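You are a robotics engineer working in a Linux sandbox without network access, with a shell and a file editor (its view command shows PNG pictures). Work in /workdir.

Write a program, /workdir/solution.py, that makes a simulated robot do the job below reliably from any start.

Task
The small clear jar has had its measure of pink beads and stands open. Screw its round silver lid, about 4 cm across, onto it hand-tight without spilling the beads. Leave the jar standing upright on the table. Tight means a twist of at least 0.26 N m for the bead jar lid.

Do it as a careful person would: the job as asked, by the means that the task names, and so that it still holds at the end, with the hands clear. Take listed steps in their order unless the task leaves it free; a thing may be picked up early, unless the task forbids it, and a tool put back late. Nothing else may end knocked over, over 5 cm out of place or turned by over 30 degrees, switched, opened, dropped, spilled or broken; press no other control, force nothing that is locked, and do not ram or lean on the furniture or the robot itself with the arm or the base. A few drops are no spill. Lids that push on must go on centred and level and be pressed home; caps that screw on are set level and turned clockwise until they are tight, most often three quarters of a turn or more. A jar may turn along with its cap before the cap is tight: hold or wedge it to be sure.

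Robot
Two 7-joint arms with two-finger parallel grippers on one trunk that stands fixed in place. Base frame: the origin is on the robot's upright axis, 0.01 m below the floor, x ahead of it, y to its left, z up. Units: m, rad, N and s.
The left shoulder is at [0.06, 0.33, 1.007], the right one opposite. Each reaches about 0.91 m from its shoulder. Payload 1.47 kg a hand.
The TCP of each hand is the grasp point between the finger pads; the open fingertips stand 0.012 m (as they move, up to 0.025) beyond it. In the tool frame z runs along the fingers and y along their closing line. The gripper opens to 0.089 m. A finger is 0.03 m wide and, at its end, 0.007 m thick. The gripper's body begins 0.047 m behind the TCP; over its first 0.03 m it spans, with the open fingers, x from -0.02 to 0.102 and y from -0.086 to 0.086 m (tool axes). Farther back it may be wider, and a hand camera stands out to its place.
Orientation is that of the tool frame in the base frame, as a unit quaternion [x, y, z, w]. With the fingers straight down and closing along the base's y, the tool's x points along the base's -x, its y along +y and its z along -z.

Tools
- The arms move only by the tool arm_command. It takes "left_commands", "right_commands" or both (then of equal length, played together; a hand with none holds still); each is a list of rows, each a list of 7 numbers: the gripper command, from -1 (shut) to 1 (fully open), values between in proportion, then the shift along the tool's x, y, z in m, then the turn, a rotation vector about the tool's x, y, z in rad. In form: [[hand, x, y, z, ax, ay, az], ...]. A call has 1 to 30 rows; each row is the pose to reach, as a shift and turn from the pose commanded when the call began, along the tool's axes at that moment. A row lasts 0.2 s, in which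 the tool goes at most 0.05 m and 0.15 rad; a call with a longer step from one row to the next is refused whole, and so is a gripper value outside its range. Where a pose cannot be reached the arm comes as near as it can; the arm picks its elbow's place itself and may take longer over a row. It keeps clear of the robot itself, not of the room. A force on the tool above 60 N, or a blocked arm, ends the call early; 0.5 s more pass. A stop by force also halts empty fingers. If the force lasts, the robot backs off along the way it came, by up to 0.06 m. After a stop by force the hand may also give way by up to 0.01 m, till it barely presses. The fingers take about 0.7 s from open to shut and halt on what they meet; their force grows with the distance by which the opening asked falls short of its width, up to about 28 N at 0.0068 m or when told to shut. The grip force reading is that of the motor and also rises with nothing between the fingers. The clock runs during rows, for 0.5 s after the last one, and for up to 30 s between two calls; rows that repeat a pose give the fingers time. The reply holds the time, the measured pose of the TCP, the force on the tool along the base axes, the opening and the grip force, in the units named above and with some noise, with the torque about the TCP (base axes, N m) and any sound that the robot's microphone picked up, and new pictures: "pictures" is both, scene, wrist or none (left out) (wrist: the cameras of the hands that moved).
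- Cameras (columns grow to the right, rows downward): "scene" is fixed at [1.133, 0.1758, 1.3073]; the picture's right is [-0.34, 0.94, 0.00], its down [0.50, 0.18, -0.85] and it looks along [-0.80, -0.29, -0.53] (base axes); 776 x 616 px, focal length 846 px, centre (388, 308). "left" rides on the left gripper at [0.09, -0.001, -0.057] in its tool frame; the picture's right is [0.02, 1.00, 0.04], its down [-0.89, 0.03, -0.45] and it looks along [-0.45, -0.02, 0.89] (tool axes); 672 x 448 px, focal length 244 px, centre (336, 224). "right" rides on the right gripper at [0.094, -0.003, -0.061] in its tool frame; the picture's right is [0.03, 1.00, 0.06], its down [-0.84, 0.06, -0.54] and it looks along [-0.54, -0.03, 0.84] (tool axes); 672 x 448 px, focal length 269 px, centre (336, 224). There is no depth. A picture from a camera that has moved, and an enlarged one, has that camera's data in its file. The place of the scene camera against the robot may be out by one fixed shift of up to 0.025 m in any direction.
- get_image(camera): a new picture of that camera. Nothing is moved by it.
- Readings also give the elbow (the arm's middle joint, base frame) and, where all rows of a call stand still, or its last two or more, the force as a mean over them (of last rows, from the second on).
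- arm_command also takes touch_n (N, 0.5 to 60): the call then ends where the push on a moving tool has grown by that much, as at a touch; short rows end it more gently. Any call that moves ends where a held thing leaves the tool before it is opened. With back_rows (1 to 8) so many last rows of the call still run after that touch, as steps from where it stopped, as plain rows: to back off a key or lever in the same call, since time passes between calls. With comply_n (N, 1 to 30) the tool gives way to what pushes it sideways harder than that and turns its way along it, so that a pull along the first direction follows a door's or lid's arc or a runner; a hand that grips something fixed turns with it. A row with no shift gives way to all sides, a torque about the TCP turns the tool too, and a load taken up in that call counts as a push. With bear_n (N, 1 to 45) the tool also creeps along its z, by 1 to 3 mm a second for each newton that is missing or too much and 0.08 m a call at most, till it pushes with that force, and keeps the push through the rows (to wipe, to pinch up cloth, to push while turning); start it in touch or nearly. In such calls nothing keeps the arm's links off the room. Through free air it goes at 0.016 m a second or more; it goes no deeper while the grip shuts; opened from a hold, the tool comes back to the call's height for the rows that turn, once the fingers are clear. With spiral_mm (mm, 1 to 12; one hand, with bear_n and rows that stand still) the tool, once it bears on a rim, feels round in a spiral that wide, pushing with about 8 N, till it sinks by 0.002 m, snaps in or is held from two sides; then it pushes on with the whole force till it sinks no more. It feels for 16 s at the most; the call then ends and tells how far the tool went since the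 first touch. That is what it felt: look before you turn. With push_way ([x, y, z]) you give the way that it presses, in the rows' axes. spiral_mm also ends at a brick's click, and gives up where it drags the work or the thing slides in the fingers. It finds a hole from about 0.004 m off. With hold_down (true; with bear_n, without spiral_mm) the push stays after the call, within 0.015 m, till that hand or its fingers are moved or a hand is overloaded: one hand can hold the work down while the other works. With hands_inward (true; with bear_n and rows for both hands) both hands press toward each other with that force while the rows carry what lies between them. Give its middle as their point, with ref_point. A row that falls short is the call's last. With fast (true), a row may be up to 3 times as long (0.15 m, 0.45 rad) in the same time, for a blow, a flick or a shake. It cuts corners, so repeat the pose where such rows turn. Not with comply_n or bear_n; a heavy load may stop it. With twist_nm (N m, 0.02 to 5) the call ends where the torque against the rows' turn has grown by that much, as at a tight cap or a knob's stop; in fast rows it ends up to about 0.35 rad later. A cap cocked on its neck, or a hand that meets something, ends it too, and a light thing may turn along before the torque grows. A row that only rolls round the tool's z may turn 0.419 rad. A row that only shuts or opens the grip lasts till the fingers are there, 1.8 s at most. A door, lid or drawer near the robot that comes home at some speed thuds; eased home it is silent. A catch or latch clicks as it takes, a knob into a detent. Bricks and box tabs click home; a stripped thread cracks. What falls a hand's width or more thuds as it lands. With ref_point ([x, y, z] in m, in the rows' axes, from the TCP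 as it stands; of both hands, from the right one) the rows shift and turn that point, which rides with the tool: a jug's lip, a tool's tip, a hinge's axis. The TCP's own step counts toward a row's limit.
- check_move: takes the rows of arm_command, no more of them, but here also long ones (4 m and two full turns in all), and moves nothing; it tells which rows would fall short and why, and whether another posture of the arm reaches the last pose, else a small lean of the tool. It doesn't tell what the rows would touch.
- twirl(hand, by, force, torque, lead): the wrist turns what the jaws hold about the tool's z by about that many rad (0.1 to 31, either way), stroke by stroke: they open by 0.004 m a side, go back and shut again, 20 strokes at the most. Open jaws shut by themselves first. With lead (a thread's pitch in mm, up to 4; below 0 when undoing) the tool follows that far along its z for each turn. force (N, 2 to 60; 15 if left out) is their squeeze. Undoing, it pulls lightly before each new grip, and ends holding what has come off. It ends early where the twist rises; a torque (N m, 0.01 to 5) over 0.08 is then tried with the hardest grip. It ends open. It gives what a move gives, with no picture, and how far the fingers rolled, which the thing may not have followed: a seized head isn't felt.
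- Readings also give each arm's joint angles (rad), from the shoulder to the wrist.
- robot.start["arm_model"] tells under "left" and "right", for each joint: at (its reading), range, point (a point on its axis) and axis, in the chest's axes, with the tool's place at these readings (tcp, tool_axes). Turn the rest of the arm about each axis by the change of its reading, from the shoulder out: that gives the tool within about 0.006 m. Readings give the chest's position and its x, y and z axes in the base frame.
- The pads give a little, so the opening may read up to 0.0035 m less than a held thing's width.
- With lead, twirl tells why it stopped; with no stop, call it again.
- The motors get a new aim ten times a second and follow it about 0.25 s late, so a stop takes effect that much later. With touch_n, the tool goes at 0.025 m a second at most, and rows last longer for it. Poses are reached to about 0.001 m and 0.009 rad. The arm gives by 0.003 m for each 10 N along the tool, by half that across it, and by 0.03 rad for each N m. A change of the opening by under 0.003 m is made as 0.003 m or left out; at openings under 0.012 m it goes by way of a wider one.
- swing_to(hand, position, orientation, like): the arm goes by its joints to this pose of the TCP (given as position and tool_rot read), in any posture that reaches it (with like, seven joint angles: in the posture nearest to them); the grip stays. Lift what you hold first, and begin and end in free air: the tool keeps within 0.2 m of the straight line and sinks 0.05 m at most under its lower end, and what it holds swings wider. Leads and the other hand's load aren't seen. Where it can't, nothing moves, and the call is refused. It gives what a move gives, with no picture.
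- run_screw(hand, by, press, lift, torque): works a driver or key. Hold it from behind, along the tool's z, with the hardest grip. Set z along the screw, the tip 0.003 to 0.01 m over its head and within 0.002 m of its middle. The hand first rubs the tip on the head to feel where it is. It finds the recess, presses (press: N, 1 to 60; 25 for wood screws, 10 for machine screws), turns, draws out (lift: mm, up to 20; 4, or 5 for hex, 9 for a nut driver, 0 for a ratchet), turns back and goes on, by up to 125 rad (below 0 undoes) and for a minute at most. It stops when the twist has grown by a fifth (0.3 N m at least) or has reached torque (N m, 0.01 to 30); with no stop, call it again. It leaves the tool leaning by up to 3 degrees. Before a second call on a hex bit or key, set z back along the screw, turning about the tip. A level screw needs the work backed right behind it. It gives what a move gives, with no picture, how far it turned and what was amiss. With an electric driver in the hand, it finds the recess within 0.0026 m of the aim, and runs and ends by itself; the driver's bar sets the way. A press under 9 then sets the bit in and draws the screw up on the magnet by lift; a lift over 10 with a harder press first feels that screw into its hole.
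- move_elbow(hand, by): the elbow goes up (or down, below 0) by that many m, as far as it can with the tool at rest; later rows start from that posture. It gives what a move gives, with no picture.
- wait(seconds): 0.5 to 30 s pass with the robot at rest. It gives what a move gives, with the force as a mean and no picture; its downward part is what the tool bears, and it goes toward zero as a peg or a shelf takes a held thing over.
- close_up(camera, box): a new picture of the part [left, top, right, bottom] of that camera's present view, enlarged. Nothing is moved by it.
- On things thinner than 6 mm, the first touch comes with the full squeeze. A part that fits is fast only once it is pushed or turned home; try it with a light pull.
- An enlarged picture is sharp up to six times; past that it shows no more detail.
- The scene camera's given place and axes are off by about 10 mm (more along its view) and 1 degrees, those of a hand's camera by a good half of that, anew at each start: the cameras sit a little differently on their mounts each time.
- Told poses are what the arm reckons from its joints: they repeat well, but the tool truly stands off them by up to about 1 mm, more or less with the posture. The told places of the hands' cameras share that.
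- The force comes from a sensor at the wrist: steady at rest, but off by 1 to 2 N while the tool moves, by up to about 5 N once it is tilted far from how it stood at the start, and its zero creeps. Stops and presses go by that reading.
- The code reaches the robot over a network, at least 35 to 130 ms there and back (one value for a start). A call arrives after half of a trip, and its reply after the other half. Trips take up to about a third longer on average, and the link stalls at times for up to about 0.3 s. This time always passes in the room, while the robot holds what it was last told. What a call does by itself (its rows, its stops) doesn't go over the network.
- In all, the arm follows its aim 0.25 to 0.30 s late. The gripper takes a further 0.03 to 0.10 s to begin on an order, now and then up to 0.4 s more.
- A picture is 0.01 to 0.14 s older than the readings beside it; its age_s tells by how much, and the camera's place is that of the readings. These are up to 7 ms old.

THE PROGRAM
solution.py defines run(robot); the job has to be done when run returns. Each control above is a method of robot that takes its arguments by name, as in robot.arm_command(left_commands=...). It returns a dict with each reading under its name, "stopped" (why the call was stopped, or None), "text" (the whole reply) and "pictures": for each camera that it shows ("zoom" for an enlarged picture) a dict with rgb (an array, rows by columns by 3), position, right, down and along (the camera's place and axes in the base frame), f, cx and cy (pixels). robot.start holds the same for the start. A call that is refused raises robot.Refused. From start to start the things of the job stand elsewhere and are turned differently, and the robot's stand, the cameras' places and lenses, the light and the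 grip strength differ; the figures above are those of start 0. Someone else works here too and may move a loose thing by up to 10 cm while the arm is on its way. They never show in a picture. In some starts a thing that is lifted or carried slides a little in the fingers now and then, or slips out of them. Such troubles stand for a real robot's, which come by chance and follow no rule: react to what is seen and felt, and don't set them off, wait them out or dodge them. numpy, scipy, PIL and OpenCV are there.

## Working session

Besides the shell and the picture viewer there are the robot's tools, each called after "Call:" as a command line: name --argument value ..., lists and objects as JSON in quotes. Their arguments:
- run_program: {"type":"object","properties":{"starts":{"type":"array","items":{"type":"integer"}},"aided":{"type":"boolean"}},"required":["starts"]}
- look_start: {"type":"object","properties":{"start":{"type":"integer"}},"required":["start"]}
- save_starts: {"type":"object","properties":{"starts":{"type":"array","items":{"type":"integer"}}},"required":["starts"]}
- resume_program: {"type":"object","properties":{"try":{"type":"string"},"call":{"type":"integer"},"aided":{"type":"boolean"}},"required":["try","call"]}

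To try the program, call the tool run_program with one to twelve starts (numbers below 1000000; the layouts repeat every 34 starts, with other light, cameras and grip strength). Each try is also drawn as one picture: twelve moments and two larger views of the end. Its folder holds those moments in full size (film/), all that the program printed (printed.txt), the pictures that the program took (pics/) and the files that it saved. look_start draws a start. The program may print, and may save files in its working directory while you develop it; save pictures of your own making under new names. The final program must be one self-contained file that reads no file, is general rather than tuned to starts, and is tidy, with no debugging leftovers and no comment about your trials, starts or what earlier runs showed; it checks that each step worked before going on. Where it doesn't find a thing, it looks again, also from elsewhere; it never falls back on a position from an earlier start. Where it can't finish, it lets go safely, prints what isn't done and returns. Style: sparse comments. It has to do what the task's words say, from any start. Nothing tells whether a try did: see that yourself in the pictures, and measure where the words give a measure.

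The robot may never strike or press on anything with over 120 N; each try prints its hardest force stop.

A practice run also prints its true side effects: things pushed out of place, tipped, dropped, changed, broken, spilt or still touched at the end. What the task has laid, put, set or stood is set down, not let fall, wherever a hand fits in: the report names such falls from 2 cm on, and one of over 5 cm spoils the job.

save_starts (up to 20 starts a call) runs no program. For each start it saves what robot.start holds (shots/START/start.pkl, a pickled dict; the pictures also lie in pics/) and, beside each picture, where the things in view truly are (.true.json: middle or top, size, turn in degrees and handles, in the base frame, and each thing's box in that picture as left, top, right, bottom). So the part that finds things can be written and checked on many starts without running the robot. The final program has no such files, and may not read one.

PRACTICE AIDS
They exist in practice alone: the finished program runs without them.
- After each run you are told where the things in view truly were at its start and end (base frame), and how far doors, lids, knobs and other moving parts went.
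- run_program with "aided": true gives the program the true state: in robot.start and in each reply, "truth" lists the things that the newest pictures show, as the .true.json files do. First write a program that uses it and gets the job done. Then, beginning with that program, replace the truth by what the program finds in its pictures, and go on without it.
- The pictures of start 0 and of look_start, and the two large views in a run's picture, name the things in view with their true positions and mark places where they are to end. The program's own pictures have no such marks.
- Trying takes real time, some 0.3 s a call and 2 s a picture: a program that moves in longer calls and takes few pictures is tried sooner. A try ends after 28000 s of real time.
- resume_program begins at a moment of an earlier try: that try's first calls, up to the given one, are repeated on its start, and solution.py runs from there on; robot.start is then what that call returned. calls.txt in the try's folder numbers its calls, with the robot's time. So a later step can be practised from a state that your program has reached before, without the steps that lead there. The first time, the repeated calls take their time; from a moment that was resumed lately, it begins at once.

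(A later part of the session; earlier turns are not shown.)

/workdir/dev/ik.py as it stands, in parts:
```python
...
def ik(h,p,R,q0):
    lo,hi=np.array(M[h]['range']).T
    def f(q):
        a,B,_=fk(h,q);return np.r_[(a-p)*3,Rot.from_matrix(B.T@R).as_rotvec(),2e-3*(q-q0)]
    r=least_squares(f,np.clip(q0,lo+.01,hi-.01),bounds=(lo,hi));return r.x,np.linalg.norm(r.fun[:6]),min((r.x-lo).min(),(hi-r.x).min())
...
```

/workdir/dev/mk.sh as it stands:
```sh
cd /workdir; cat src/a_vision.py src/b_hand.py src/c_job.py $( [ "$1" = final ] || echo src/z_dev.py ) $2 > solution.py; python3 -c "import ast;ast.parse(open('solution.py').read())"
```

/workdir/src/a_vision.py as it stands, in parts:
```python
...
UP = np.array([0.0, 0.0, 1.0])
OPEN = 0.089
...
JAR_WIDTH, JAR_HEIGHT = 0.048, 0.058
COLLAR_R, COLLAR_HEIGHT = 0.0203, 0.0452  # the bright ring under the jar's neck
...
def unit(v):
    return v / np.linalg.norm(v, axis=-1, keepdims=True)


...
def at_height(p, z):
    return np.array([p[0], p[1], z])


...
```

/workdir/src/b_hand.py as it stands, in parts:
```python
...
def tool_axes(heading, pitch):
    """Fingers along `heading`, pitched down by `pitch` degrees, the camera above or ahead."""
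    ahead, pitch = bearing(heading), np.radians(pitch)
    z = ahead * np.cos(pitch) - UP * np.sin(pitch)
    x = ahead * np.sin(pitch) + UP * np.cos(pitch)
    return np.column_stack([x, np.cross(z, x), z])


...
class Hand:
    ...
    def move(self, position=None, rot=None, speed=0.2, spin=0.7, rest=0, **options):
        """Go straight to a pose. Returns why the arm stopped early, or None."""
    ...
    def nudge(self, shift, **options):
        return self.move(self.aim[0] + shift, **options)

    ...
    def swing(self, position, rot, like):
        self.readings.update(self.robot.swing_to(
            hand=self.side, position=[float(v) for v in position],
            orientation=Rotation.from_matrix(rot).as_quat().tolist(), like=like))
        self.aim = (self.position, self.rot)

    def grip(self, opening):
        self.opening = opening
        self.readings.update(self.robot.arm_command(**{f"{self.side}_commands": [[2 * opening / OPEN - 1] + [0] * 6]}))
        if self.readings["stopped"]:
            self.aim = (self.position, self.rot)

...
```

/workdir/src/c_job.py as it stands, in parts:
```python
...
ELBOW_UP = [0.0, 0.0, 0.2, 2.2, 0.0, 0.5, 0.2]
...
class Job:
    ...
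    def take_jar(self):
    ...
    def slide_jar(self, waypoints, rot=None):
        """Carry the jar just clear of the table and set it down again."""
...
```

View /workdir/runs/009_start0/film.png

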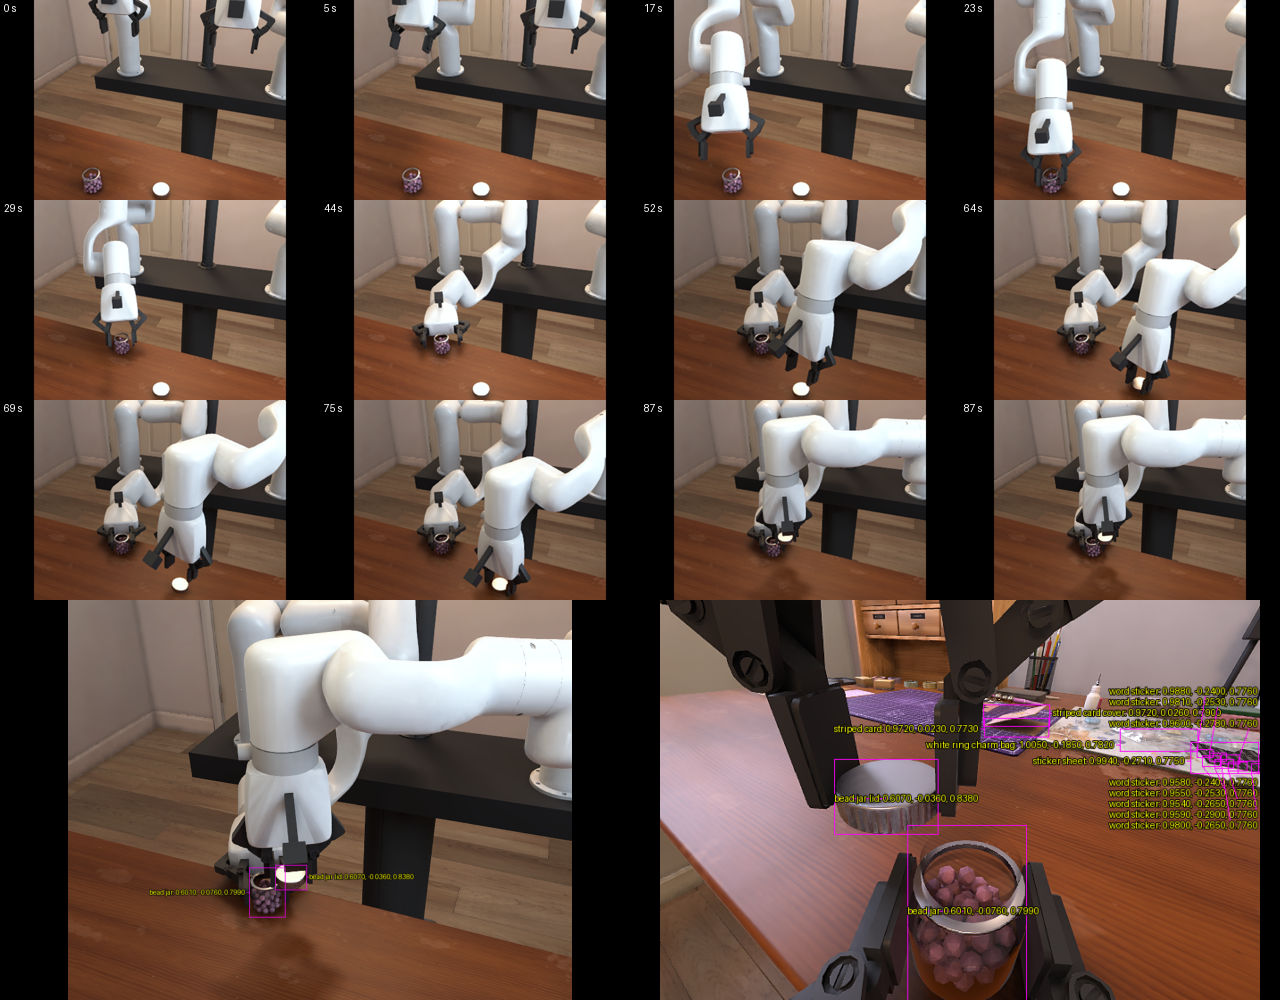

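```bash
cd /workdir; cat runs/009_start19/trace.txt | cut -c1-230; cat dev/ik.py; python3 -c "
import pickle
s=pickle.load(open('shots/0/start.pkl','rb'));print(s['arm_model']); print(s.keys()); print(s['text'])"
```

```text
1 survey>swing r t3.9 p[0.5196,-0.2199,1.0402] yaw-0.1 F[-0.1,-0.1,-0.2] Tz0.01 g0.0888 q[0.2,-0.4,0.1,2.5,-0.4,0.4,0.5] 
2 survey>swing l t8.1 p[0.6001,0.1404,1.04] yaw0.1 F[0.1,0.1,-0.1] Tz-0.01 g0.0888 q[0.4,0.0,-0.0,1.9,-0.2,0.8,0.5] 
3 survey>look>picture right jar [0.569, -0.388, 0.792] yaw -87.0 tilt 0 jar lid [0.727, -0.063, 0.768] yaw -95.0 tilt 0
4 survey>look>picture left jar [0.569, -0.388, 0.792] yaw -87.0 tilt 0 jar lid [0.727, -0.063, 0.768] yaw -95.0 tilt 0
5 survey>search>measure>look>picture right jar [0.569, -0.388, 0.792] yaw -87.0 tilt 0 jar lid [0.727, -0.063, 0.768] yaw -95.0 tilt 0
   measure jar [ 0.57   -0.384   0.8052] -> [ 0.5691 -0.3892  0.8118]
6 survey>search>measure>look>picture left jar [0.569, -0.388, 0.792] yaw -87.0 tilt 0 jar lid [0.727, -0.063, 0.768] yaw -95.0 tilt 0
   measure lid [ 0.7284 -0.0656  0.771 ] -> [ 0.7258 -0.0608  0.7812]
7 fetch_jar>move l t12.4 p[0.4805,0.4195,1.0503] yaw-40.1 F[-0.1,-0.2,-0.1] Tz0.01 g0.0888 q[0.6,-0.8,-1.0,2.5,0.2,0.7,-1.2] 
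8 fetch_jar>take_jar>move r t14.3 p[0.5695,-0.3894,0.8785] yaw-0.8 F[-0.2,-0.3,-0.1] Tz0.04 g0.0888 q[-0.5,0.1,0.3,2.6,-0.3,-0.4,0.1] 
9 fetch_jar>take_jar>refind>measure>look>picture right jar [0.569, -0.388, 0.792] yaw -87.0 tilt 0 jar lid [0.727, -0.063, 0.768] yaw -95.0 tilt 0
   measure jar [ 0.5691 -0.3892  0.8118] -> [ 0.5689 -0.3885  0.8082]
10 fetch_jar>take_jar>move r t18.1 p[0.5656,-0.389,0.8034] yaw-0.8 F[0.0,0.1,-0.1] Tz-0.01 g0.0888 q[-0.4,0.4,0.2,2.6,-0.1,-0.7,-0.1] 
11 fetch_jar>take_jar>measure>look>picture right jar [0.569, -0.388, 0.792] yaw -87.0 tilt 0 jar lid [0.727, -0.063, 0.768] yaw -95.0 tilt 0
   measure jar [ 0.5689 -0.3885  0.8082] -> [ 0.5692 -0.3872  0.8076]
12 fetch_jar>take_jar>grip r t19.6 p[0.5656,-0.3891,0.8035] yaw-0.9 F[0.0,0.0,-0.1] Tz0.0 g0.06 q[-0.4,0.4,0.2,2.6,-0.1,-0.7,-0.1] 
13 fetch_jar>take_jar>grip r t21.4 p[0.5656,-0.3891,0.8036] yaw-0.9 F[0.0,0.1,-0.1] Tz-0.01 g0.0476 q[-0.4,0.4,0.2,2.6,-0.1,-0.7,-0.1] 
14 fetch_jar>slide_jar>nudge>move r t22.3 p[0.5661,-0.3882,0.8062] yaw-0.9 F[-0.1,0.1,-0.7] Tz-0.02 g0.0476 q[-0.4,0.4,0.2,2.6,-0.1,-0.6,-0.1] 
15 fetch_jar>slide_jar>move r t25.8 p[0.6158,-0.2131,0.8058] yaw25.5 F[-0.2,-0.3,-0.7] Tz0.02 g0.0476 q[-0.3,0.5,0.4,2.4,-0.3,-0.5,-0.1] 
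16 fetch_jar>slide_jar>nudge>move r t26.9 p[0.6159,-0.2136,0.8033] yaw25.6 F[-0.2,-0.2,-0.2] Tz0.01 g0.0476 q[-0.3,0.5,0.4,2.4,-0.3,-0.5,-0.1] 
17 fetch_jar>grip r t27.9 p[0.6158,-0.2136,0.8033] yaw25.6 F[-0.1,-0.1,-0.2] Tz0.0 g0.0555 q[-0.3,0.5,0.4,2.4,-0.3,-0.5,-0.1] 
18 fetch_jar>grip r t29.2 p[0.6158,-0.2136,0.8033] yaw25.6 F[0.0,-0.1,-0.1] Tz0.0 g0.0888 q[-0.3,0.5,0.4,2.4,-0.3,-0.5,-0.1] 
19 fetch_jar>move r t30.6 p[0.6179,-0.2116,0.9614] yaw25.4 F[-0.3,-0.2,-0.2] Tz0.0 g0.0888 q[-1.2,0.3,1.3,2.3,-0.7,-0.0,0.2] 
20 hold_jar>swing r t33.2 p[0.6004,-0.2194,0.9622] yaw25.6 F[-0.2,0.2,-0.4] Tz-0.04 g0.0888 q[-1.2,1.5,1.3,2.6,-0.3,-1.0,-1.3] 
21 hold_jar>move r t34.6 p[0.5681,-0.234,0.8424] yaw25.2 F[0.2,-0.3,-0.3] Tz0.05 g0.0888 q[-1.2,1.7,1.0,2.5,-0.7,-1.0,-1.4] 
22 hold_jar>measure>look>picture right jar [0.618, -0.213, 0.792] yaw -58.0 tilt 0 jar lid [0.727, -0.063, 0.768] yaw -95.0 tilt 0
   measure jar [ 0.6185 -0.2108  0.8076] -> [ 0.6195 -0.2124  0.8087]
23 hold_jar>move r t37.5 p[0.5697,-0.2361,0.7913] yaw25.2 F[-0.2,0.0,-0.2] Tz-0.02 g0.0888 q[-1.2,1.8,0.9,2.4,-0.9,-0.9,-1.2] 
24 hold_jar>measure>look>picture right jar [0.618, -0.213, 0.792] yaw -58.0 tilt 0 jar lid [0.727, -0.063, 0.768] yaw -95.0 tilt 0
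   measure jar [ 0.6195 -0.2124  0.8087] -> [ 0.6192 -0.2121  0.8093]
25 hold_jar>move r t40.1 p[0.6098,-0.217,0.7926] yaw24.8 F[-0.1,-0.1,-0.4] Tz0.0 g0.0888 q[-1.1,1.8,0.9,2.3,-0.8,-1.0,-1.2] 
26 hold_jar>measure>look>picture right jar [0.618, -0.213, 0.792] yaw -58.0 tilt 0 jar lid [0.727, -0.063, 0.768] yaw -95.0 tilt 0
   measure jar [ 0.6192 -0.2121  0.8093] -> [ 0.6191 -0.2115  0.809 ]
27 hold_jar>grip r t41.4 p[0.6096,-0.2171,0.7924] yaw25.0 F[-0.3,-0.1,-0.3] Tz0.0 g0.0596 q[-1.1,1.8,0.9,2.3,-0.8,-1.0,-1.2] 
28 hold_jar>grip r t43.3 p[0.6087,-0.2166,0.7923] yaw25.0 F[-0.1,-0.3,-0.3] Tz0.02 g0.0472 q[-1.1,1.8,0.9,2.3,-0.8,-1.0,-1.2] 
29 hold_jar>measure>look>picture right jar [0.617, -0.213, 0.792] yaw -58.0 tilt 0 jar lid [0.727, -0.063, 0.768] yaw -95.0 tilt 0
   measure jar [ 0.6191 -0.2115  0.809 ] -> [ 0.6187 -0.2119  0.8091]
30 pick_lid>move l t47.4 p[0.7251,-0.0616,0.8365] yaw-30.6 F[-0.3,-0.4,0.2] Tz0.03 g0.056 q[3.1,-1.2,-2.1,1.2,-1.4,0.8,0.6] 
31 pick_lid>refind>measure>look>picture left jar [0.618, -0.213, 0.792] yaw -58.0 tilt 0 jar lid [0.727, -0.063, 0.768] yaw -95.0 tilt 0
   measure lid [ 0.7258 -0.0608  0.7812] -> [ 0.7278 -0.0634  0.774 ]
32 pick_lid>move l t48.9 p[0.7254,-0.0626,0.8045] yaw-30.6 F[0.2,0.0,0.1] Tz0.0 g0.056 q[3.1,-1.3,-2.0,1.2,-1.4,0.8,0.6] 
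33 pick_lid>measure>look>picture left jar [0.618, -0.213, 0.792] yaw -58.0 tilt 0 jar lid [0.727, -0.063, 0.768] yaw -95.0 tilt 0
   measure lid [ 0.7278 -0.0634  0.774 ] -> [ 0.7277 -0.0639  0.7734]
34 pick_lid>move l t51.5 p[0.7256,-0.063,0.7892] yaw-30.6 F[-0.2,0.1,0.7] Tz0.02 g0.056 q[3.1,-1.3,-2.0,1.2,-1.5,0.8,0.6] stopped in row 9 (left hand): the force on the tool changed by as much as was asked; the commanded pose now 
35 pick_lid>settle>move l t52.6 p[0.7263,-0.0623,0.7925] yaw-30.6 F[-0.2,-0.1,0.2] Tz0.02 g0.056 q[3.1,-1.3,-2.0,1.2,-1.5,0.8,0.6] 
36 pick_lid>settle>move l t53.6 p[0.7257,-0.0628,0.7932] yaw-30.1 F[-0.2,0.1,0.1] Tz0.0 g0.056 q[3.1,-1.3,-2.0,1.2,-1.5,0.8,0.6] 
37 pick_lid>settle>move l t54.7 p[0.7257,-0.0627,0.7932] yaw-30.6 F[0.1,0.2,0.1] Tz-0.01 g0.056 q[3.1,-1.3,-2.0,1.2,-1.5,0.8,0.6] 
38 pick_lid>grip l t56.5 p[0.7256,-0.0628,0.7932] yaw-30.6 F[0.1,0.1,0.2] Tz-0.01 g0.0404 q[3.1,-1.3,-2.0,1.2,-1.5,0.8,0.6] 
39 pick_lid>nudge>move l t57.4 p[0.7254,-0.0627,0.7943] yaw-30.6 F[-0.1,0.4,-0.1] Tz-0.02 g0.0404 q[3.1,-1.3,-2.0,1.2,-1.5,0.8,0.6] 
40 pick_lid>nudge>move l t59.7 p[0.6663,0.0362,0.795] yaw-30.6 F[0.1,0.1,0.2] Tz0.0 g0.0404 q[2.7,-1.2,-2.0,1.7,-1.6,0.7,0.8] 
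41 pick_lid>nudge>move l t60.6 p[0.666,0.0359,0.7932] yaw-30.6 F[-0.1,-0.2,0.8] Tz0.02 g0.0404 q[2.7,-1.2,-2.0,1.7,-1.6,0.7,0.8] 
42 pick_lid>grip l t61.6 p[0.666,0.0359,0.7931] yaw-30.6 F[-0.2,0.1,0.5] Tz0.01 g0.0564 q[2.7,-1.2,-2.0,1.7,-1.6,0.7,0.8] 
43 pick_lid>nudge>move l t62.5 p[0.6664,0.0369,0.8229] yaw-30.4 F[0.4,0.3,0.3] Tz-0.02 g0.0564 q[2.6,-1.1,-2.0,1.7,-1.5,0.7,0.8] 
44 pick_lid>move l t64.0 p[0.6686,0.0358,0.8381] yaw-25.8 F[0.0,0.2,0.0] Tz0.0 g0.0564 q[3.0,-1.2,-2.0,1.1,-1.1,1.4,0.4] 
45 pick_lid>refind>measure>look>picture left jar [0.618, -0.213, 0.792] yaw -58.0 tilt 0 jar lid [0.668, 0.035, 0.768] yaw -96.0 tilt 0
   measure lid [0.6685 0.0349 0.7734] -> [0.6681 0.0345 0.774 ]
46 pick_lid>move l t65.4 p[0.6675,0.0344,0.8009] yaw-25.9 F[0.1,0.1,0.0] Tz0.01 g0.0564 q[3.0,-1.3,-2.0,1.1,-1.1,1.4,0.4] 
47 pick_lid>measure>look>picture left jar [0.618, -0.213, 0.792] yaw -58.0 tilt 0 jar lid [0.668, 0.035, 0.768] yaw -96.0 tilt 0
   measure lid [0.6681 0.0345 0.774 ] -> [0.6687 0.0346 0.7739]
48 pick_lid>move l t68.0 p[0.6686,0.0348,0.7844] yaw-25.8 F[0.0,0.3,0.6] Tz0.01 g0.0564 q[3.0,-1.3,-2.0,1.1,-1.1,1.4,0.4] stopped in row 9 (left hand): the force on the tool changed by as much as was asked; the commanded pose now 
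49 pick_lid>settle>move l t69.1 p[0.6686,0.0351,0.7876] yaw-25.8 F[0.4,0.1,0.0] Tz0.01 g0.0564 q[3.0,-1.3,-2.0,1.1,-1.1,1.4,0.4] 
50 pick_lid>settle>move l t70.2 p[0.6683,0.0345,0.7888] yaw-25.9 F[0.2,0.1,-0.3] Tz0.01 g0.0564 q[3.0,-1.3,-2.0,1.1,-1.1,1.4,0.4] 
51 pick_lid>settle>move l t71.2 p[0.6694,0.0344,0.7874] yaw-25.8 F[0.2,-0.1,0.3] Tz0.01 g0.0564 q[3.0,-1.3,-2.0,1.1,-1.1,1.4,0.4] 
52 pick_lid>grip l t72.7 p[0.6694,0.0343,0.7876] yaw-25.8 F[0.2,0.0,0.3] Tz0.0 g0.04 q[3.0,-1.3,-2.0,1.1,-1.1,1.4,0.4] 
53 pick_lid>nudge>move l t73.6 p[0.6695,0.0342,0.793] yaw-25.8 F[0.1,0.2,-0.4] Tz0.01 g0.04 q[3.0,-1.3,-2.0,1.1,-1.1,1.4,0.4] 
54 pick_lid>move l t75.7 p[0.6443,0.0478,0.7927] yaw25.3 F[0.0,0.1,-0.1] Tz0.01 g0.04 q[2.9,-1.2,-2.0,1.3,-1.0,1.3,1.4] 
55 seat_lid>slide_jar>nudge>move r t76.5 p[0.6092,-0.2167,0.7953] yaw24.8 F[-0.2,0.0,-0.9] Tz-0.01 g0.0472 q[-1.1,1.8,0.9,2.3,-0.8,-1.0,-1.2] 
56 seat_lid>slide_jar>move r t79.8 p[0.6252,-0.0398,0.7956] yaw24.8 F[-0.2,0.0,-0.7] Tz0.0 g0.0467 q[-0.4,1.8,1.1,2.0,-0.5,-1.3,-1.2] 
57 seat_lid>slide_jar>nudge>move r t80.9 p[0.6252,-0.0398,0.7923] yaw24.8 F[-0.1,-0.2,0.0] Tz0.01 g0.0467 q[-0.4,1.8,1.1,1.9,-0.5,-1.3,-1.2] 
58 seat_lid>lid_in_hand>measure>look>picture left jar [0.633, -0.036, 0.792] yaw -54.0 tilt 0 jar lid [0.643, 0.047, 0.773] yaw -44.0 tilt 0
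   measure lid [0.6444 0.0474 0.7776] -> [0.64   0.0462 0.776 ]
## in hand [-0.0045 -0.0007  0.0168]
59 seat_lid>move l t82.3 p[0.6438,0.0479,0.8525] yaw25.2 F[0.1,-0.1,0.0] Tz0.01 g0.04 q[2.9,-1.1,-2.0,1.3,-1.0,1.4,1.3] 
60 seat_lid>move l t83.8 p[0.6386,-0.0101,0.8522] yaw25.4 F[-0.3,0.2,0.1] Tz0.01 g0.04 q[3.1,-1.4,-1.6,1.1,-1.4,1.6,1.5] 
import pickle,numpy as np
from scipy.optimize import least_squares
from base import *
M=pickle.load(open('shots/0/start.pkl','rb'))['arm_model']
def fk(h,q):
    m=M[h];R=np.eye(3);t=np.array([0,0,1.007]);pts=[]
    for a,p,ax,qi in zip(m['at'],m['point'],m['axis'],q):
        p=np.array(p);pts.append(R@p+t);Q=Rot.from_rotvec(np.array(ax)*(qi-a)).as_matrix()
        t=t+R@(p-Q@p);R=R@Q
    return R@m['tcp']+t,R@np.array(m['tool_axes']).T,np.array(pts)
def ik(h,p,R,q0):
    lo,hi=np.array(M[h]['range']).T
    def f(q):
        a,B,_=fk(h,q);return np.r_[(a-p)*3,Rot.from_matrix(B.T@R).as_rotvec(),2e-3*(q-q0)]
    r=least_squares(f,np.clip(q0,lo+.01,hi-.01),bounds=(lo,hi));return r.x,np.linalg.norm(r.fun[:6]),min((r.x-lo).min(),(hi-r.x).min())
if __name__=='__main__':
    np.set_printoptions(precision=2)
    for y,hd in((-0.35,0),(-0.35,20),(-0.2,0),(-0.2,20),(-.06,0),(-.06,20)):
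        for q0 in([-1,1.2,1.2,2.3,-.8,-1,-1.],[1.7,1.6,-.9,2.1,.9,-1,.9],[0,.6,0,2.2,0,-1.4,0]):
            q,e,m=ik('right',np.array([.58,y,.788]),frame(np.radians(hd),0),np.array(q0));P=fk('right',q)[2]
            print(y,hd,q,'err %.3f margin %.2f'%(e,m),'elbow',P[3],'wrist',P[5])
{'left': {'at': [0.83811, -0.20071, -0.34296, 1.9984, -0.06912, 1.33343, -2.62428], 'range': [[-3.05433, 3.05433], [-2.02458, 2.05949], [-3.05433, 3.05433], [-0.05236, 3.15905], [-3.05433, 3.05433], [-1.65806, 3.10669], [-3.05433, 3.05433]], 'point': [[0.06, 0.33, 0.0], [0.06, 0.33, 0.0], [0.0209, 0.3734, 0.2871], [0.0665, 0.3492, 0.297], [0.3742, 0.1801, 0.2914], [0.3742, 0.1801, 0.2914], [0.4402, 0.1425, 0.1944]], 'axis': [[0.0, 0.0, -1.0], [0.7433, 0.6689, 0.0], [0.1333, -0.1482, -0.9799], [0.4796, 0.8749, -0.067], [-0.8445, 0.4809, 0.2357], [0.4949, 0.869, 0.0], [0.0005, -0.0003, 1.0]], 'slides': [False, False, False, False, False, False, False], 'tcp': [0.4401, 0.1426, 0.0446], 'tool_axes': [[-1.0, 0.0004, 0.0005], [0.0004, 1.0, 0.0003], [-0.0005, 0.0003, -1.0]]}, 'right': {'at': [1.14703, -0.35256, -0.63321, 2.05513, -0.20909, 1.37811, -2.55656], 'range': [[-3.05433, 3.05433], [-2.02458, 2.05949], [-3.05433, 3.05433], [-0.05236, 3.15905], [-3.05433, 3.05433], [-1.65806, 3.10669], [-3.05433, 3.05433]], 'point': [[0.06, -0.33, 0.0], [0.06, -0.33, 0.0], [0.0184, -0.4222, 0.275], [0.063, -0.3988, 0.2896], [0.3644, -0.2188, 0.2987], [0.3644, -0.2188, 0.2987], [0.4278, -0.1768, 0.2018]], 'axis': [[0.0, 0.0, 1.0], [-0.9116, 0.4112, 0.0], [-0.142, -0.3148, 0.9385], [-0.5065, 0.8377, 0.2043], [0.8187, 0.5416, -0.1906], [-0.5516, 0.8341, 0.0006], [0.0004, 0.001, -1.0]], 'slides': [False, False, False, False, False, False, False], 'tcp': [0.4279, -0.1766, 0.052], 'tool_axes': [[-1.0, 0.0007, -0.0004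], [0.0007, 1.0, 0.001], [0.0004, 0.001, -1.0]]}}
dict_keys(['stopped', 'text', 'time', 'left_position', 'left_tool_rot', 'left_force', 'left_wrist_torque', 'left_finger_gap', 'left_finger_force', 'left_joint angles', 'left_elbow', 'right_position', 'right_tool_rot', 'right_force', 'right_wrist_torque', 'right_finger_gap', 'right_finger_force', 'right_joint angles', 'right_elbow', 'chest position', 'chest axes', 'pictures', 'arm_model'])
time: 0.0
left_position: [0.4402, 0.1425, 1.0517]
left_tool_rot: [0.0, 1.0, 0.0, 0.0]
left_force: [0.0, 0.0, 0.0]
left_wrist_torque: [0.0, 0.0, 0.0]
left_finger_gap: 0.0888
left_finger_force: 0.2
left_joint angles: [0.838, -0.201, -0.344, 1.998, -0.07, 1.333, -2.625]
left_elbow: [0.0658, 0.3491, 1.3042]
right_position: [0.4278, -0.1765, 1.0591]
right_tool_rot: [0.0, 1.0, 0.001, 0.0]
right_force: [0.0, 0.0, 0.0]
right_wrist_torque: [0.0, 0.0, 0.0]
right_finger_gap: 0.0888
right_finger_force: 0.0
right_joint angles: [1.147, -0.353, -0.634, 2.054, -0.209, 1.379, -2.557]
right_elbow: [0.0631, -0.3991, 1.2969]
chest position: [-0.0001, 0.0002, 1.0069]
chest axes: [[1.0, -0.0001, 0.0], [0.0001, 1.0, 0.0], [0.0, 0.0, 1.0]]
```

```bash
cd /workdir; cat > dev/x_side.py <<'EOF'

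def _run(robot):
    job = Job(robot)
    tr = {t['name']: t for t in robot.start['truth']}
    c = np.array(tr['bead jar']['centre'])
    job.table = c[2] - 0.029
    job.jar = at_height(c, job.table + COLLAR_HEIGHT)
    job.right.swing([0.52, -0.22, 1.04], tool_axes(0.0, 50), ELBOW_UP)
    job.left.move([0.35, 0.42, 1.05])
    pitch = job.take_jar()
    h = job.right
    if c[1] < -0.35:
        print('far, no turn'); job.slide_jar([np.array([0.63, -0.03, 0])])
    elif abs(c[0] - 0.744) < 0.01:
        print('turn 50, small move'); job.slide_jar([job.jar + [-0.02, -0.01, 0]], Rotation.from_rotvec([0, 0, -0.87]).as_matrix() @ h.aim[1])
    else:
        print('move 0.2'); job.slide_jar([job.jar + 0.2 * unit(at_height(np.array([0.62, -0.33, 0]) - job.jar, 0))])
    h.grip(JAR_WIDTH + 0.008); h.grip(OPEN)
    h.nudge(0.15 * UP)
    h.move([0.3, -0.33, 1.05], tool_axes(0.0, 105))
EOF
sh dev/mk.sh dev dev/x_side.py
python3 - <<'EOF'
import json,glob
for s in range(34):
    d={}
    for f in glob.glob(f'/workdir/shots/{s}/pics/*.true.json'):
        j=json.load(open(f))
        for t in (j if isinstance(j,list) else j.get('things',[])):
            if t['name'] in('bead jar','bead jar lid'): d[t['name']]=t['centre']
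    print(s,d)
EOF
```

```text
0 {'bead jar': [0.744, -0.118, 0.799], 'bead jar lid': [0.704, 0.039, 0.775]}
1 {'bead jar': [0.599, 0.019, 0.787], 'bead jar lid': [0.708, 0.002, 0.764]}
2 {'bead jar': [0.768, -0.332, 0.786], 'bead jar lid': [0.671, 0.021, 0.763]}
3 {'bead jar': [0.594, 0.084, 0.789], 'bead jar lid': [0.67, 0.138, 0.766]}
4 {'bead jar': [0.723, -0.099, 0.792], 'bead jar lid': [0.679, 0.037, 0.769]}
5 {'bead jar': [0.622, -0.18, 0.798]}
6 {'bead jar': [0.71, -0.124, 0.797], 'bead jar lid': [0.7, -0.009, 0.773]}
7 {'bead jar': [0.571, -0.07, 0.779], 'bead jar lid': [0.637, 0.015, 0.756]}
8 {'bead jar': [0.626, -0.123, 0.797], 'bead jar lid': [0.689, -0.006, 0.774]}
9 {'bead jar': [0.577, -0.022, 0.779]}
10 {'bead jar': [0.669, -0.247, 0.785], 'bead jar lid': [0.693, 0.037, 0.762]}
11 {'bead jar': [0.577, -0.131, 0.782], 'bead jar lid': [0.648, 0.098, 0.758]}
12 {'bead jar': [0.764, -0.102, 0.784], 'bead jar lid': [0.655, 0.082, 0.761]}
13 {'bead jar': [0.726, 0.031, 0.789], 'bead jar lid': [0.644, 0.085, 0.765]}
14 {'bead jar': [0.595, -0.14, 0.792], 'bead jar lid': [0.682, 0.081, 0.768]}
15 {'bead jar': [0.757, -0.204, 0.781], 'bead jar lid': [0.719, 0.084, 0.758]}
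16 {'bead jar': [0.748, -0.091, 0.799], 'bead jar lid': [0.715, 0.094, 0.775]}
17 {'bead jar': [0.712, -0.215, 0.798], 'bead jar lid': [0.642, -0.031, 0.774]}
18 {'bead jar': [0.695, -0.195, 0.788], 'bead jar lid': [0.725, 0.065, 0.764]}
19 {'bead jar': [0.569, -0.388, 0.792], 'bead jar lid': [0.727, -0.063, 0.768]}
20 {'bead jar': [0.804, -0.078, 0.793]}
21 {'bead jar': [0.625, 0.172, 0.797], 'bead jar lid': [0.639, 0.092, 0.774]}
22 {'bead jar': [0.715, -0.159, 0.784], 'bead jar lid': [0.663, 0.048, 0.761]}
23 {'bead jar': [0.546, -0.354, 0.78], 'bead jar lid': [0.682, -0.035, 0.756]}
24 {'bead jar': [0.718, -0.277, 0.794], 'bead jar lid': [0.671, 0.017, 0.77]}
25 {'bead jar': [0.63, -0.292, 0.795], 'bead jar lid': [0.637, 0.028, 0.772]}
26 {'bead jar': [0.638, -0.191, 0.798], 'bead jar lid': [0.666, 0.093, 0.774]}
27 {'bead jar': [0.717, -0.093, 0.796], 'bead jar lid': [0.674, 0.029, 0.772]}
28 {'bead jar': [0.768, -0.101, 0.785], 'bead jar lid': [0.679, 0.013, 0.762]}
29 {'bead jar': [0.618, -0.303, 0.798], 'bead jar lid': [0.685, 0.071, 0.774]}
30 {'bead jar': [0.739, -0.06, 0.79], 'bead jar lid': [0.7, 0.16, 0.767]}
31 {'bead jar': [0.544, 0.037, 0.789], 'bead jar lid': [0.645, -0.005, 0.765]}
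32 {'bead jar': [0.601, -0.185, 0.786], 'bead jar lid': [0.638, -0.011, 0.762]}
33 {'bead jar': [0.654, -0.373, 0.799], 'bead jar lid': [0.65, 0.019, 0.775]}
```

Call:
run_program --starts '[0,19,28]' --aided true

```text
start 0: the program ran to its end; ended at 28 s after 15 calls; force stops 0; side effects: none; picture: runs/010_start0/film.png
truly, at the start (base frame, m): bead jar middle [0.744, -0.118, 0.799], turned 7.0 degrees; bead jar lid middle [0.704, 0.039, 0.775], turned -92.0 degrees
truly, at the end (base frame, m): bead jar middle [0.725, -0.129, 0.799], turned -43.0 degrees
truly, parts that move: striped card cover turns from 0 (shut) to 110 (open) degrees: 20.8 at the start, 20.8 to 20.8 on the way, 20.8 at the end
turn 50, small move

start 19: the program ran to its end; ended at 31 s after 15 calls; force stops 0; side effects: bead jar was pushed out of place; picture: runs/010_start19/film.png
truly, at the start (base frame, m): bead jar middle [0.569, -0.388, 0.792], turned -87.0 degrees; bead jar lid middle [0.727, -0.063, 0.768], turned -95.0 degrees
truly, at the end (base frame, m): bead jar middle [0.628, -0.031, 0.792], turned -87.0 degrees
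truly, parts that move: pink envelope flap turns from 180 (shut) to 10 (open) degrees: 172 at the start, 172 to 172 on the way, 172 at the end; striped card cover turns from 0 (shut) to 110 (open) degrees: 20.8 at the start, 20.8 to 20.8 on the way, 20.8 at the end
far, no turn

start 28: the program ran to its end; ended at 29 s after 15 calls; force stops 0; side effects: none; picture: runs/010_start28/film.png
truly, at the start (base frame, m): bead jar middle [0.768, -0.101, 0.785], turned 113.0 degrees; bead jar lid middle [0.679, 0.013, 0.762], turned -92.0 degrees
truly, at the end (base frame, m): bead jar middle [0.659, -0.267, 0.785], turned 113.0 degrees
truly, parts that move: striped card cover turns from 0 (shut) to 110 (open) degrees: 20.8 at the start, 20.8 to 20.8 on the way, 20.8 at the end
move 0.2
```

```bash
cd /workdir; cat > dev/ik2.py <<'EOF'
import sys; sys.path.insert(0,'dev')
from ik import *
np.set_printoptions(precision=2,suppress=True,linewidth=200)
def axes(h,p):
    h,p=np.radians([h,p]);a=np.array([np.cos(h),np.sin(h),0]);U=np.array([0,0,1.])
    z=a*np.cos(p)-U*np.sin(p);x=a*np.sin(p)+U*np.cos(p);return np.column_stack([x,np.cross(z,x),z])
if __name__=='__main__':
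  for x in(0.50,0.62):
    for y in(-0.25,-0.12,0.02):
      for z in(0.79,0.96):
        s=''
        for q0 in([-0.75,1.55,0.9,2.3,-0.75,-1.2,-1.1],[1.7,1.5,-1.0,2.3,-2.6,1.2,-2.0],[1.7,1.6,-.9,2.1,.6,-1.2,1.1],[0,.6,0,2.2,0,-1.4,0]):
            q,e,m=ik('right',np.array([x,y,z]),axes(27,0),np.array(q0))
            s+=f' {q} {e:.2f} m{m:.2f} |'
        print(x,y,z,s)
EOF
python3 dev/ik2.py; grep -h "hold_jar>swing" runs/00[78]*/trace.txt | cut -c1-200
```

```text
0.5 -0.25 0.79  [-1.01  1.5   0.58  2.51 -1.03 -1.31 -0.96] 0.00 m0.34 | [ 1.69  1.62 -0.77  2.69 -2.39  1.6  -1.85] 0.00 m0.44 | [ 1.39  2.06 -0.9   2.46  0.81 -1.66  1.59] 0.07 m0.00 | [-0.58  1.3   0.36  2.45 -0.88 -1.66 -0.66] 0.00 m0.00 |
0.5 -0.25 0.96  [-1.32  1.1   1.12  2.89 -0.6  -1.16 -0.94] 0.00 m0.27 | [ 1.92  1.58 -1.34  2.96 -2.91  1.51 -1.61] 0.00 m0.14 | [ 1.43  2.06 -1.41  2.76  0.42 -1.66  1.97] 0.13 m0.00 | [-0.25  0.53  0.13  2.77 -0.61 -1.66 -0.14] 0.00 m0.00 |
0.5 -0.12 0.79  [-0.67  1.73  0.81  2.43 -0.74 -1.48 -1.24] 0.00 m0.18 | [ 1.94  1.4  -0.89  2.58 -2.43  1.23 -2.1 ] 0.00 m0.58 | [ 1.53  1.76 -0.84  2.41  0.71 -1.54  1.27] 0.00 m0.12 | [-0.43  1.53  0.7   2.38 -0.63 -1.66 -0.98] 0.00 m0.00 |
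0.5 -0.12 0.96  [-0.75  1.32  1.26  2.74 -0.2  -1.52 -1.22] 0.00 m0.14 | [ 2.26  1.4  -1.45  2.77 -2.96  0.99 -1.82] 0.00 m0.10 | [ 1.59  1.37 -1.29  2.72  0.17 -1.59  1.27] 0.00 m0.07 | [ 0.25  0.54  0.18  2.7  -0.07 -1.66 -0.1 ] 0.00 m0.00 |
0.5 0.02 0.79  [-0.22  1.89  1.06  2.11 -0.54 -1.57 -1.33] 0.00 m0.09 | [ 2.02  1.32 -0.99  2.29 -2.37  0.91 -2.37] 0.00 m0.68 | [ 1.75  1.63 -0.84  2.21  0.79 -1.17  1.  ] 0.00 m0.43 | [ 0.94  1.21 -0.13  2.09  0.42 -1.66  0.17] 0.00 m0.00 |
0.5 0.02 0.96  [-0.24  1.46  1.35  2.37 -0.06 -1.65 -1.34] 0.00 m0.00 | [ 2.29  1.28 -1.46  2.4  -2.83  0.61 -2.08] 0.00 m0.22 | [ 1.89  1.24 -1.21  2.52  0.34 -1.12  1.04] 0.00 m0.53 | [ 0.52  0.65  0.35  2.4   0.32 -1.53 -0.23] 0.00 m0.13 |
0.62 -0.25 0.79  [-0.96  1.57  0.78  2.16 -0.95 -1.05 -0.82] 0.00 m0.49 | [ 1.42  1.72 -1.02  2.35 -2.62  1.51 -1.84] 0.00 m0.34 | [ 0.96  1.99 -1.17  2.02  0.54 -1.66  1.42] 0.00 m0.00 | [-0.06  1.21 -0.03  2.02 -0.54 -1.66 -0.02] 0.00 m0.00 |
0.62 -0.25 0.96  [-1.15  1.19  1.16  2.49 -0.54 -0.95 -0.88] 0.00 m0.67 | [ 1.52  1.54 -1.44  2.56 -3.04  1.51 -1.67] 0.00 m0.01 | [ 0.98  2.06 -1.7   2.29  0.36 -1.66  1.98] 0.02 m0.00 | [-0.05  0.64 -0.07  2.35 -0.58 -1.46  0.12] 0.00 m0.20 |
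0.62 -0.12 0.79  [-0.64  1.7   0.93  2.1  -0.67 -1.19 -1.07] 0.00 m0.36 | [ 1.63  1.55 -1.04  2.25 -2.63  1.2  -2.02] 0.00 m0.43 | [ 1.23  1.81 -1.05  2.03  0.53 -1.43  1.23] 0.00 m0.23 | [ 0.23  1.22  0.06  1.98 -0.22 -1.61 -0.06] 0.00 m0.05 |
0.62 -0.12 0.96  [-0.73  1.27  1.23  2.39 -0.23 -1.19 -1.08] 0.00 m0.47 | [ 1.79  1.39 -1.44  2.42 -3.05  1.1  -1.82] 0.00 m0.00 | [ 1.29  1.41 -1.32  2.3   0.08 -1.47  1.27] 0.00 m0.19 | [ 0.18  0.65  0.11  2.32 -0.21 -1.39 -0.03] 0.00 m0.27 |
0.62 0.02 0.79  [-0.22  1.82  1.1   1.81 -0.5  -1.27 -1.18] 0.00 m0.24 | [ 1.69  1.46 -1.06  1.98 -2.55  0.88 -2.26] 0.00 m0.50 | [ 1.43  1.74 -1.01  1.86  0.62 -1.1   1.04] 0.00 m0.32 | [ 0.48  1.28  0.17  1.74  0.06 -1.46 -0.17] 0.00 m0.20 |
0.62 0.02 0.96  [-0.28  1.39  1.29  2.07 -0.07 -1.31 -1.23] 0.00 m0.35 | [ 1.85  1.27 -1.39  2.1  -2.95  0.72 -2.05] 0.00 m0.11 | [ 1.52  1.32 -1.23  2.14  0.19 -1.1   1.1 ] 0.00 m0.56 | [ 0.44  0.76  0.22  2.08  0.13 -1.28 -0.19] 0.00 m0.38 |grep: runs/00[78]*/trace.txt: No such file or directory
```

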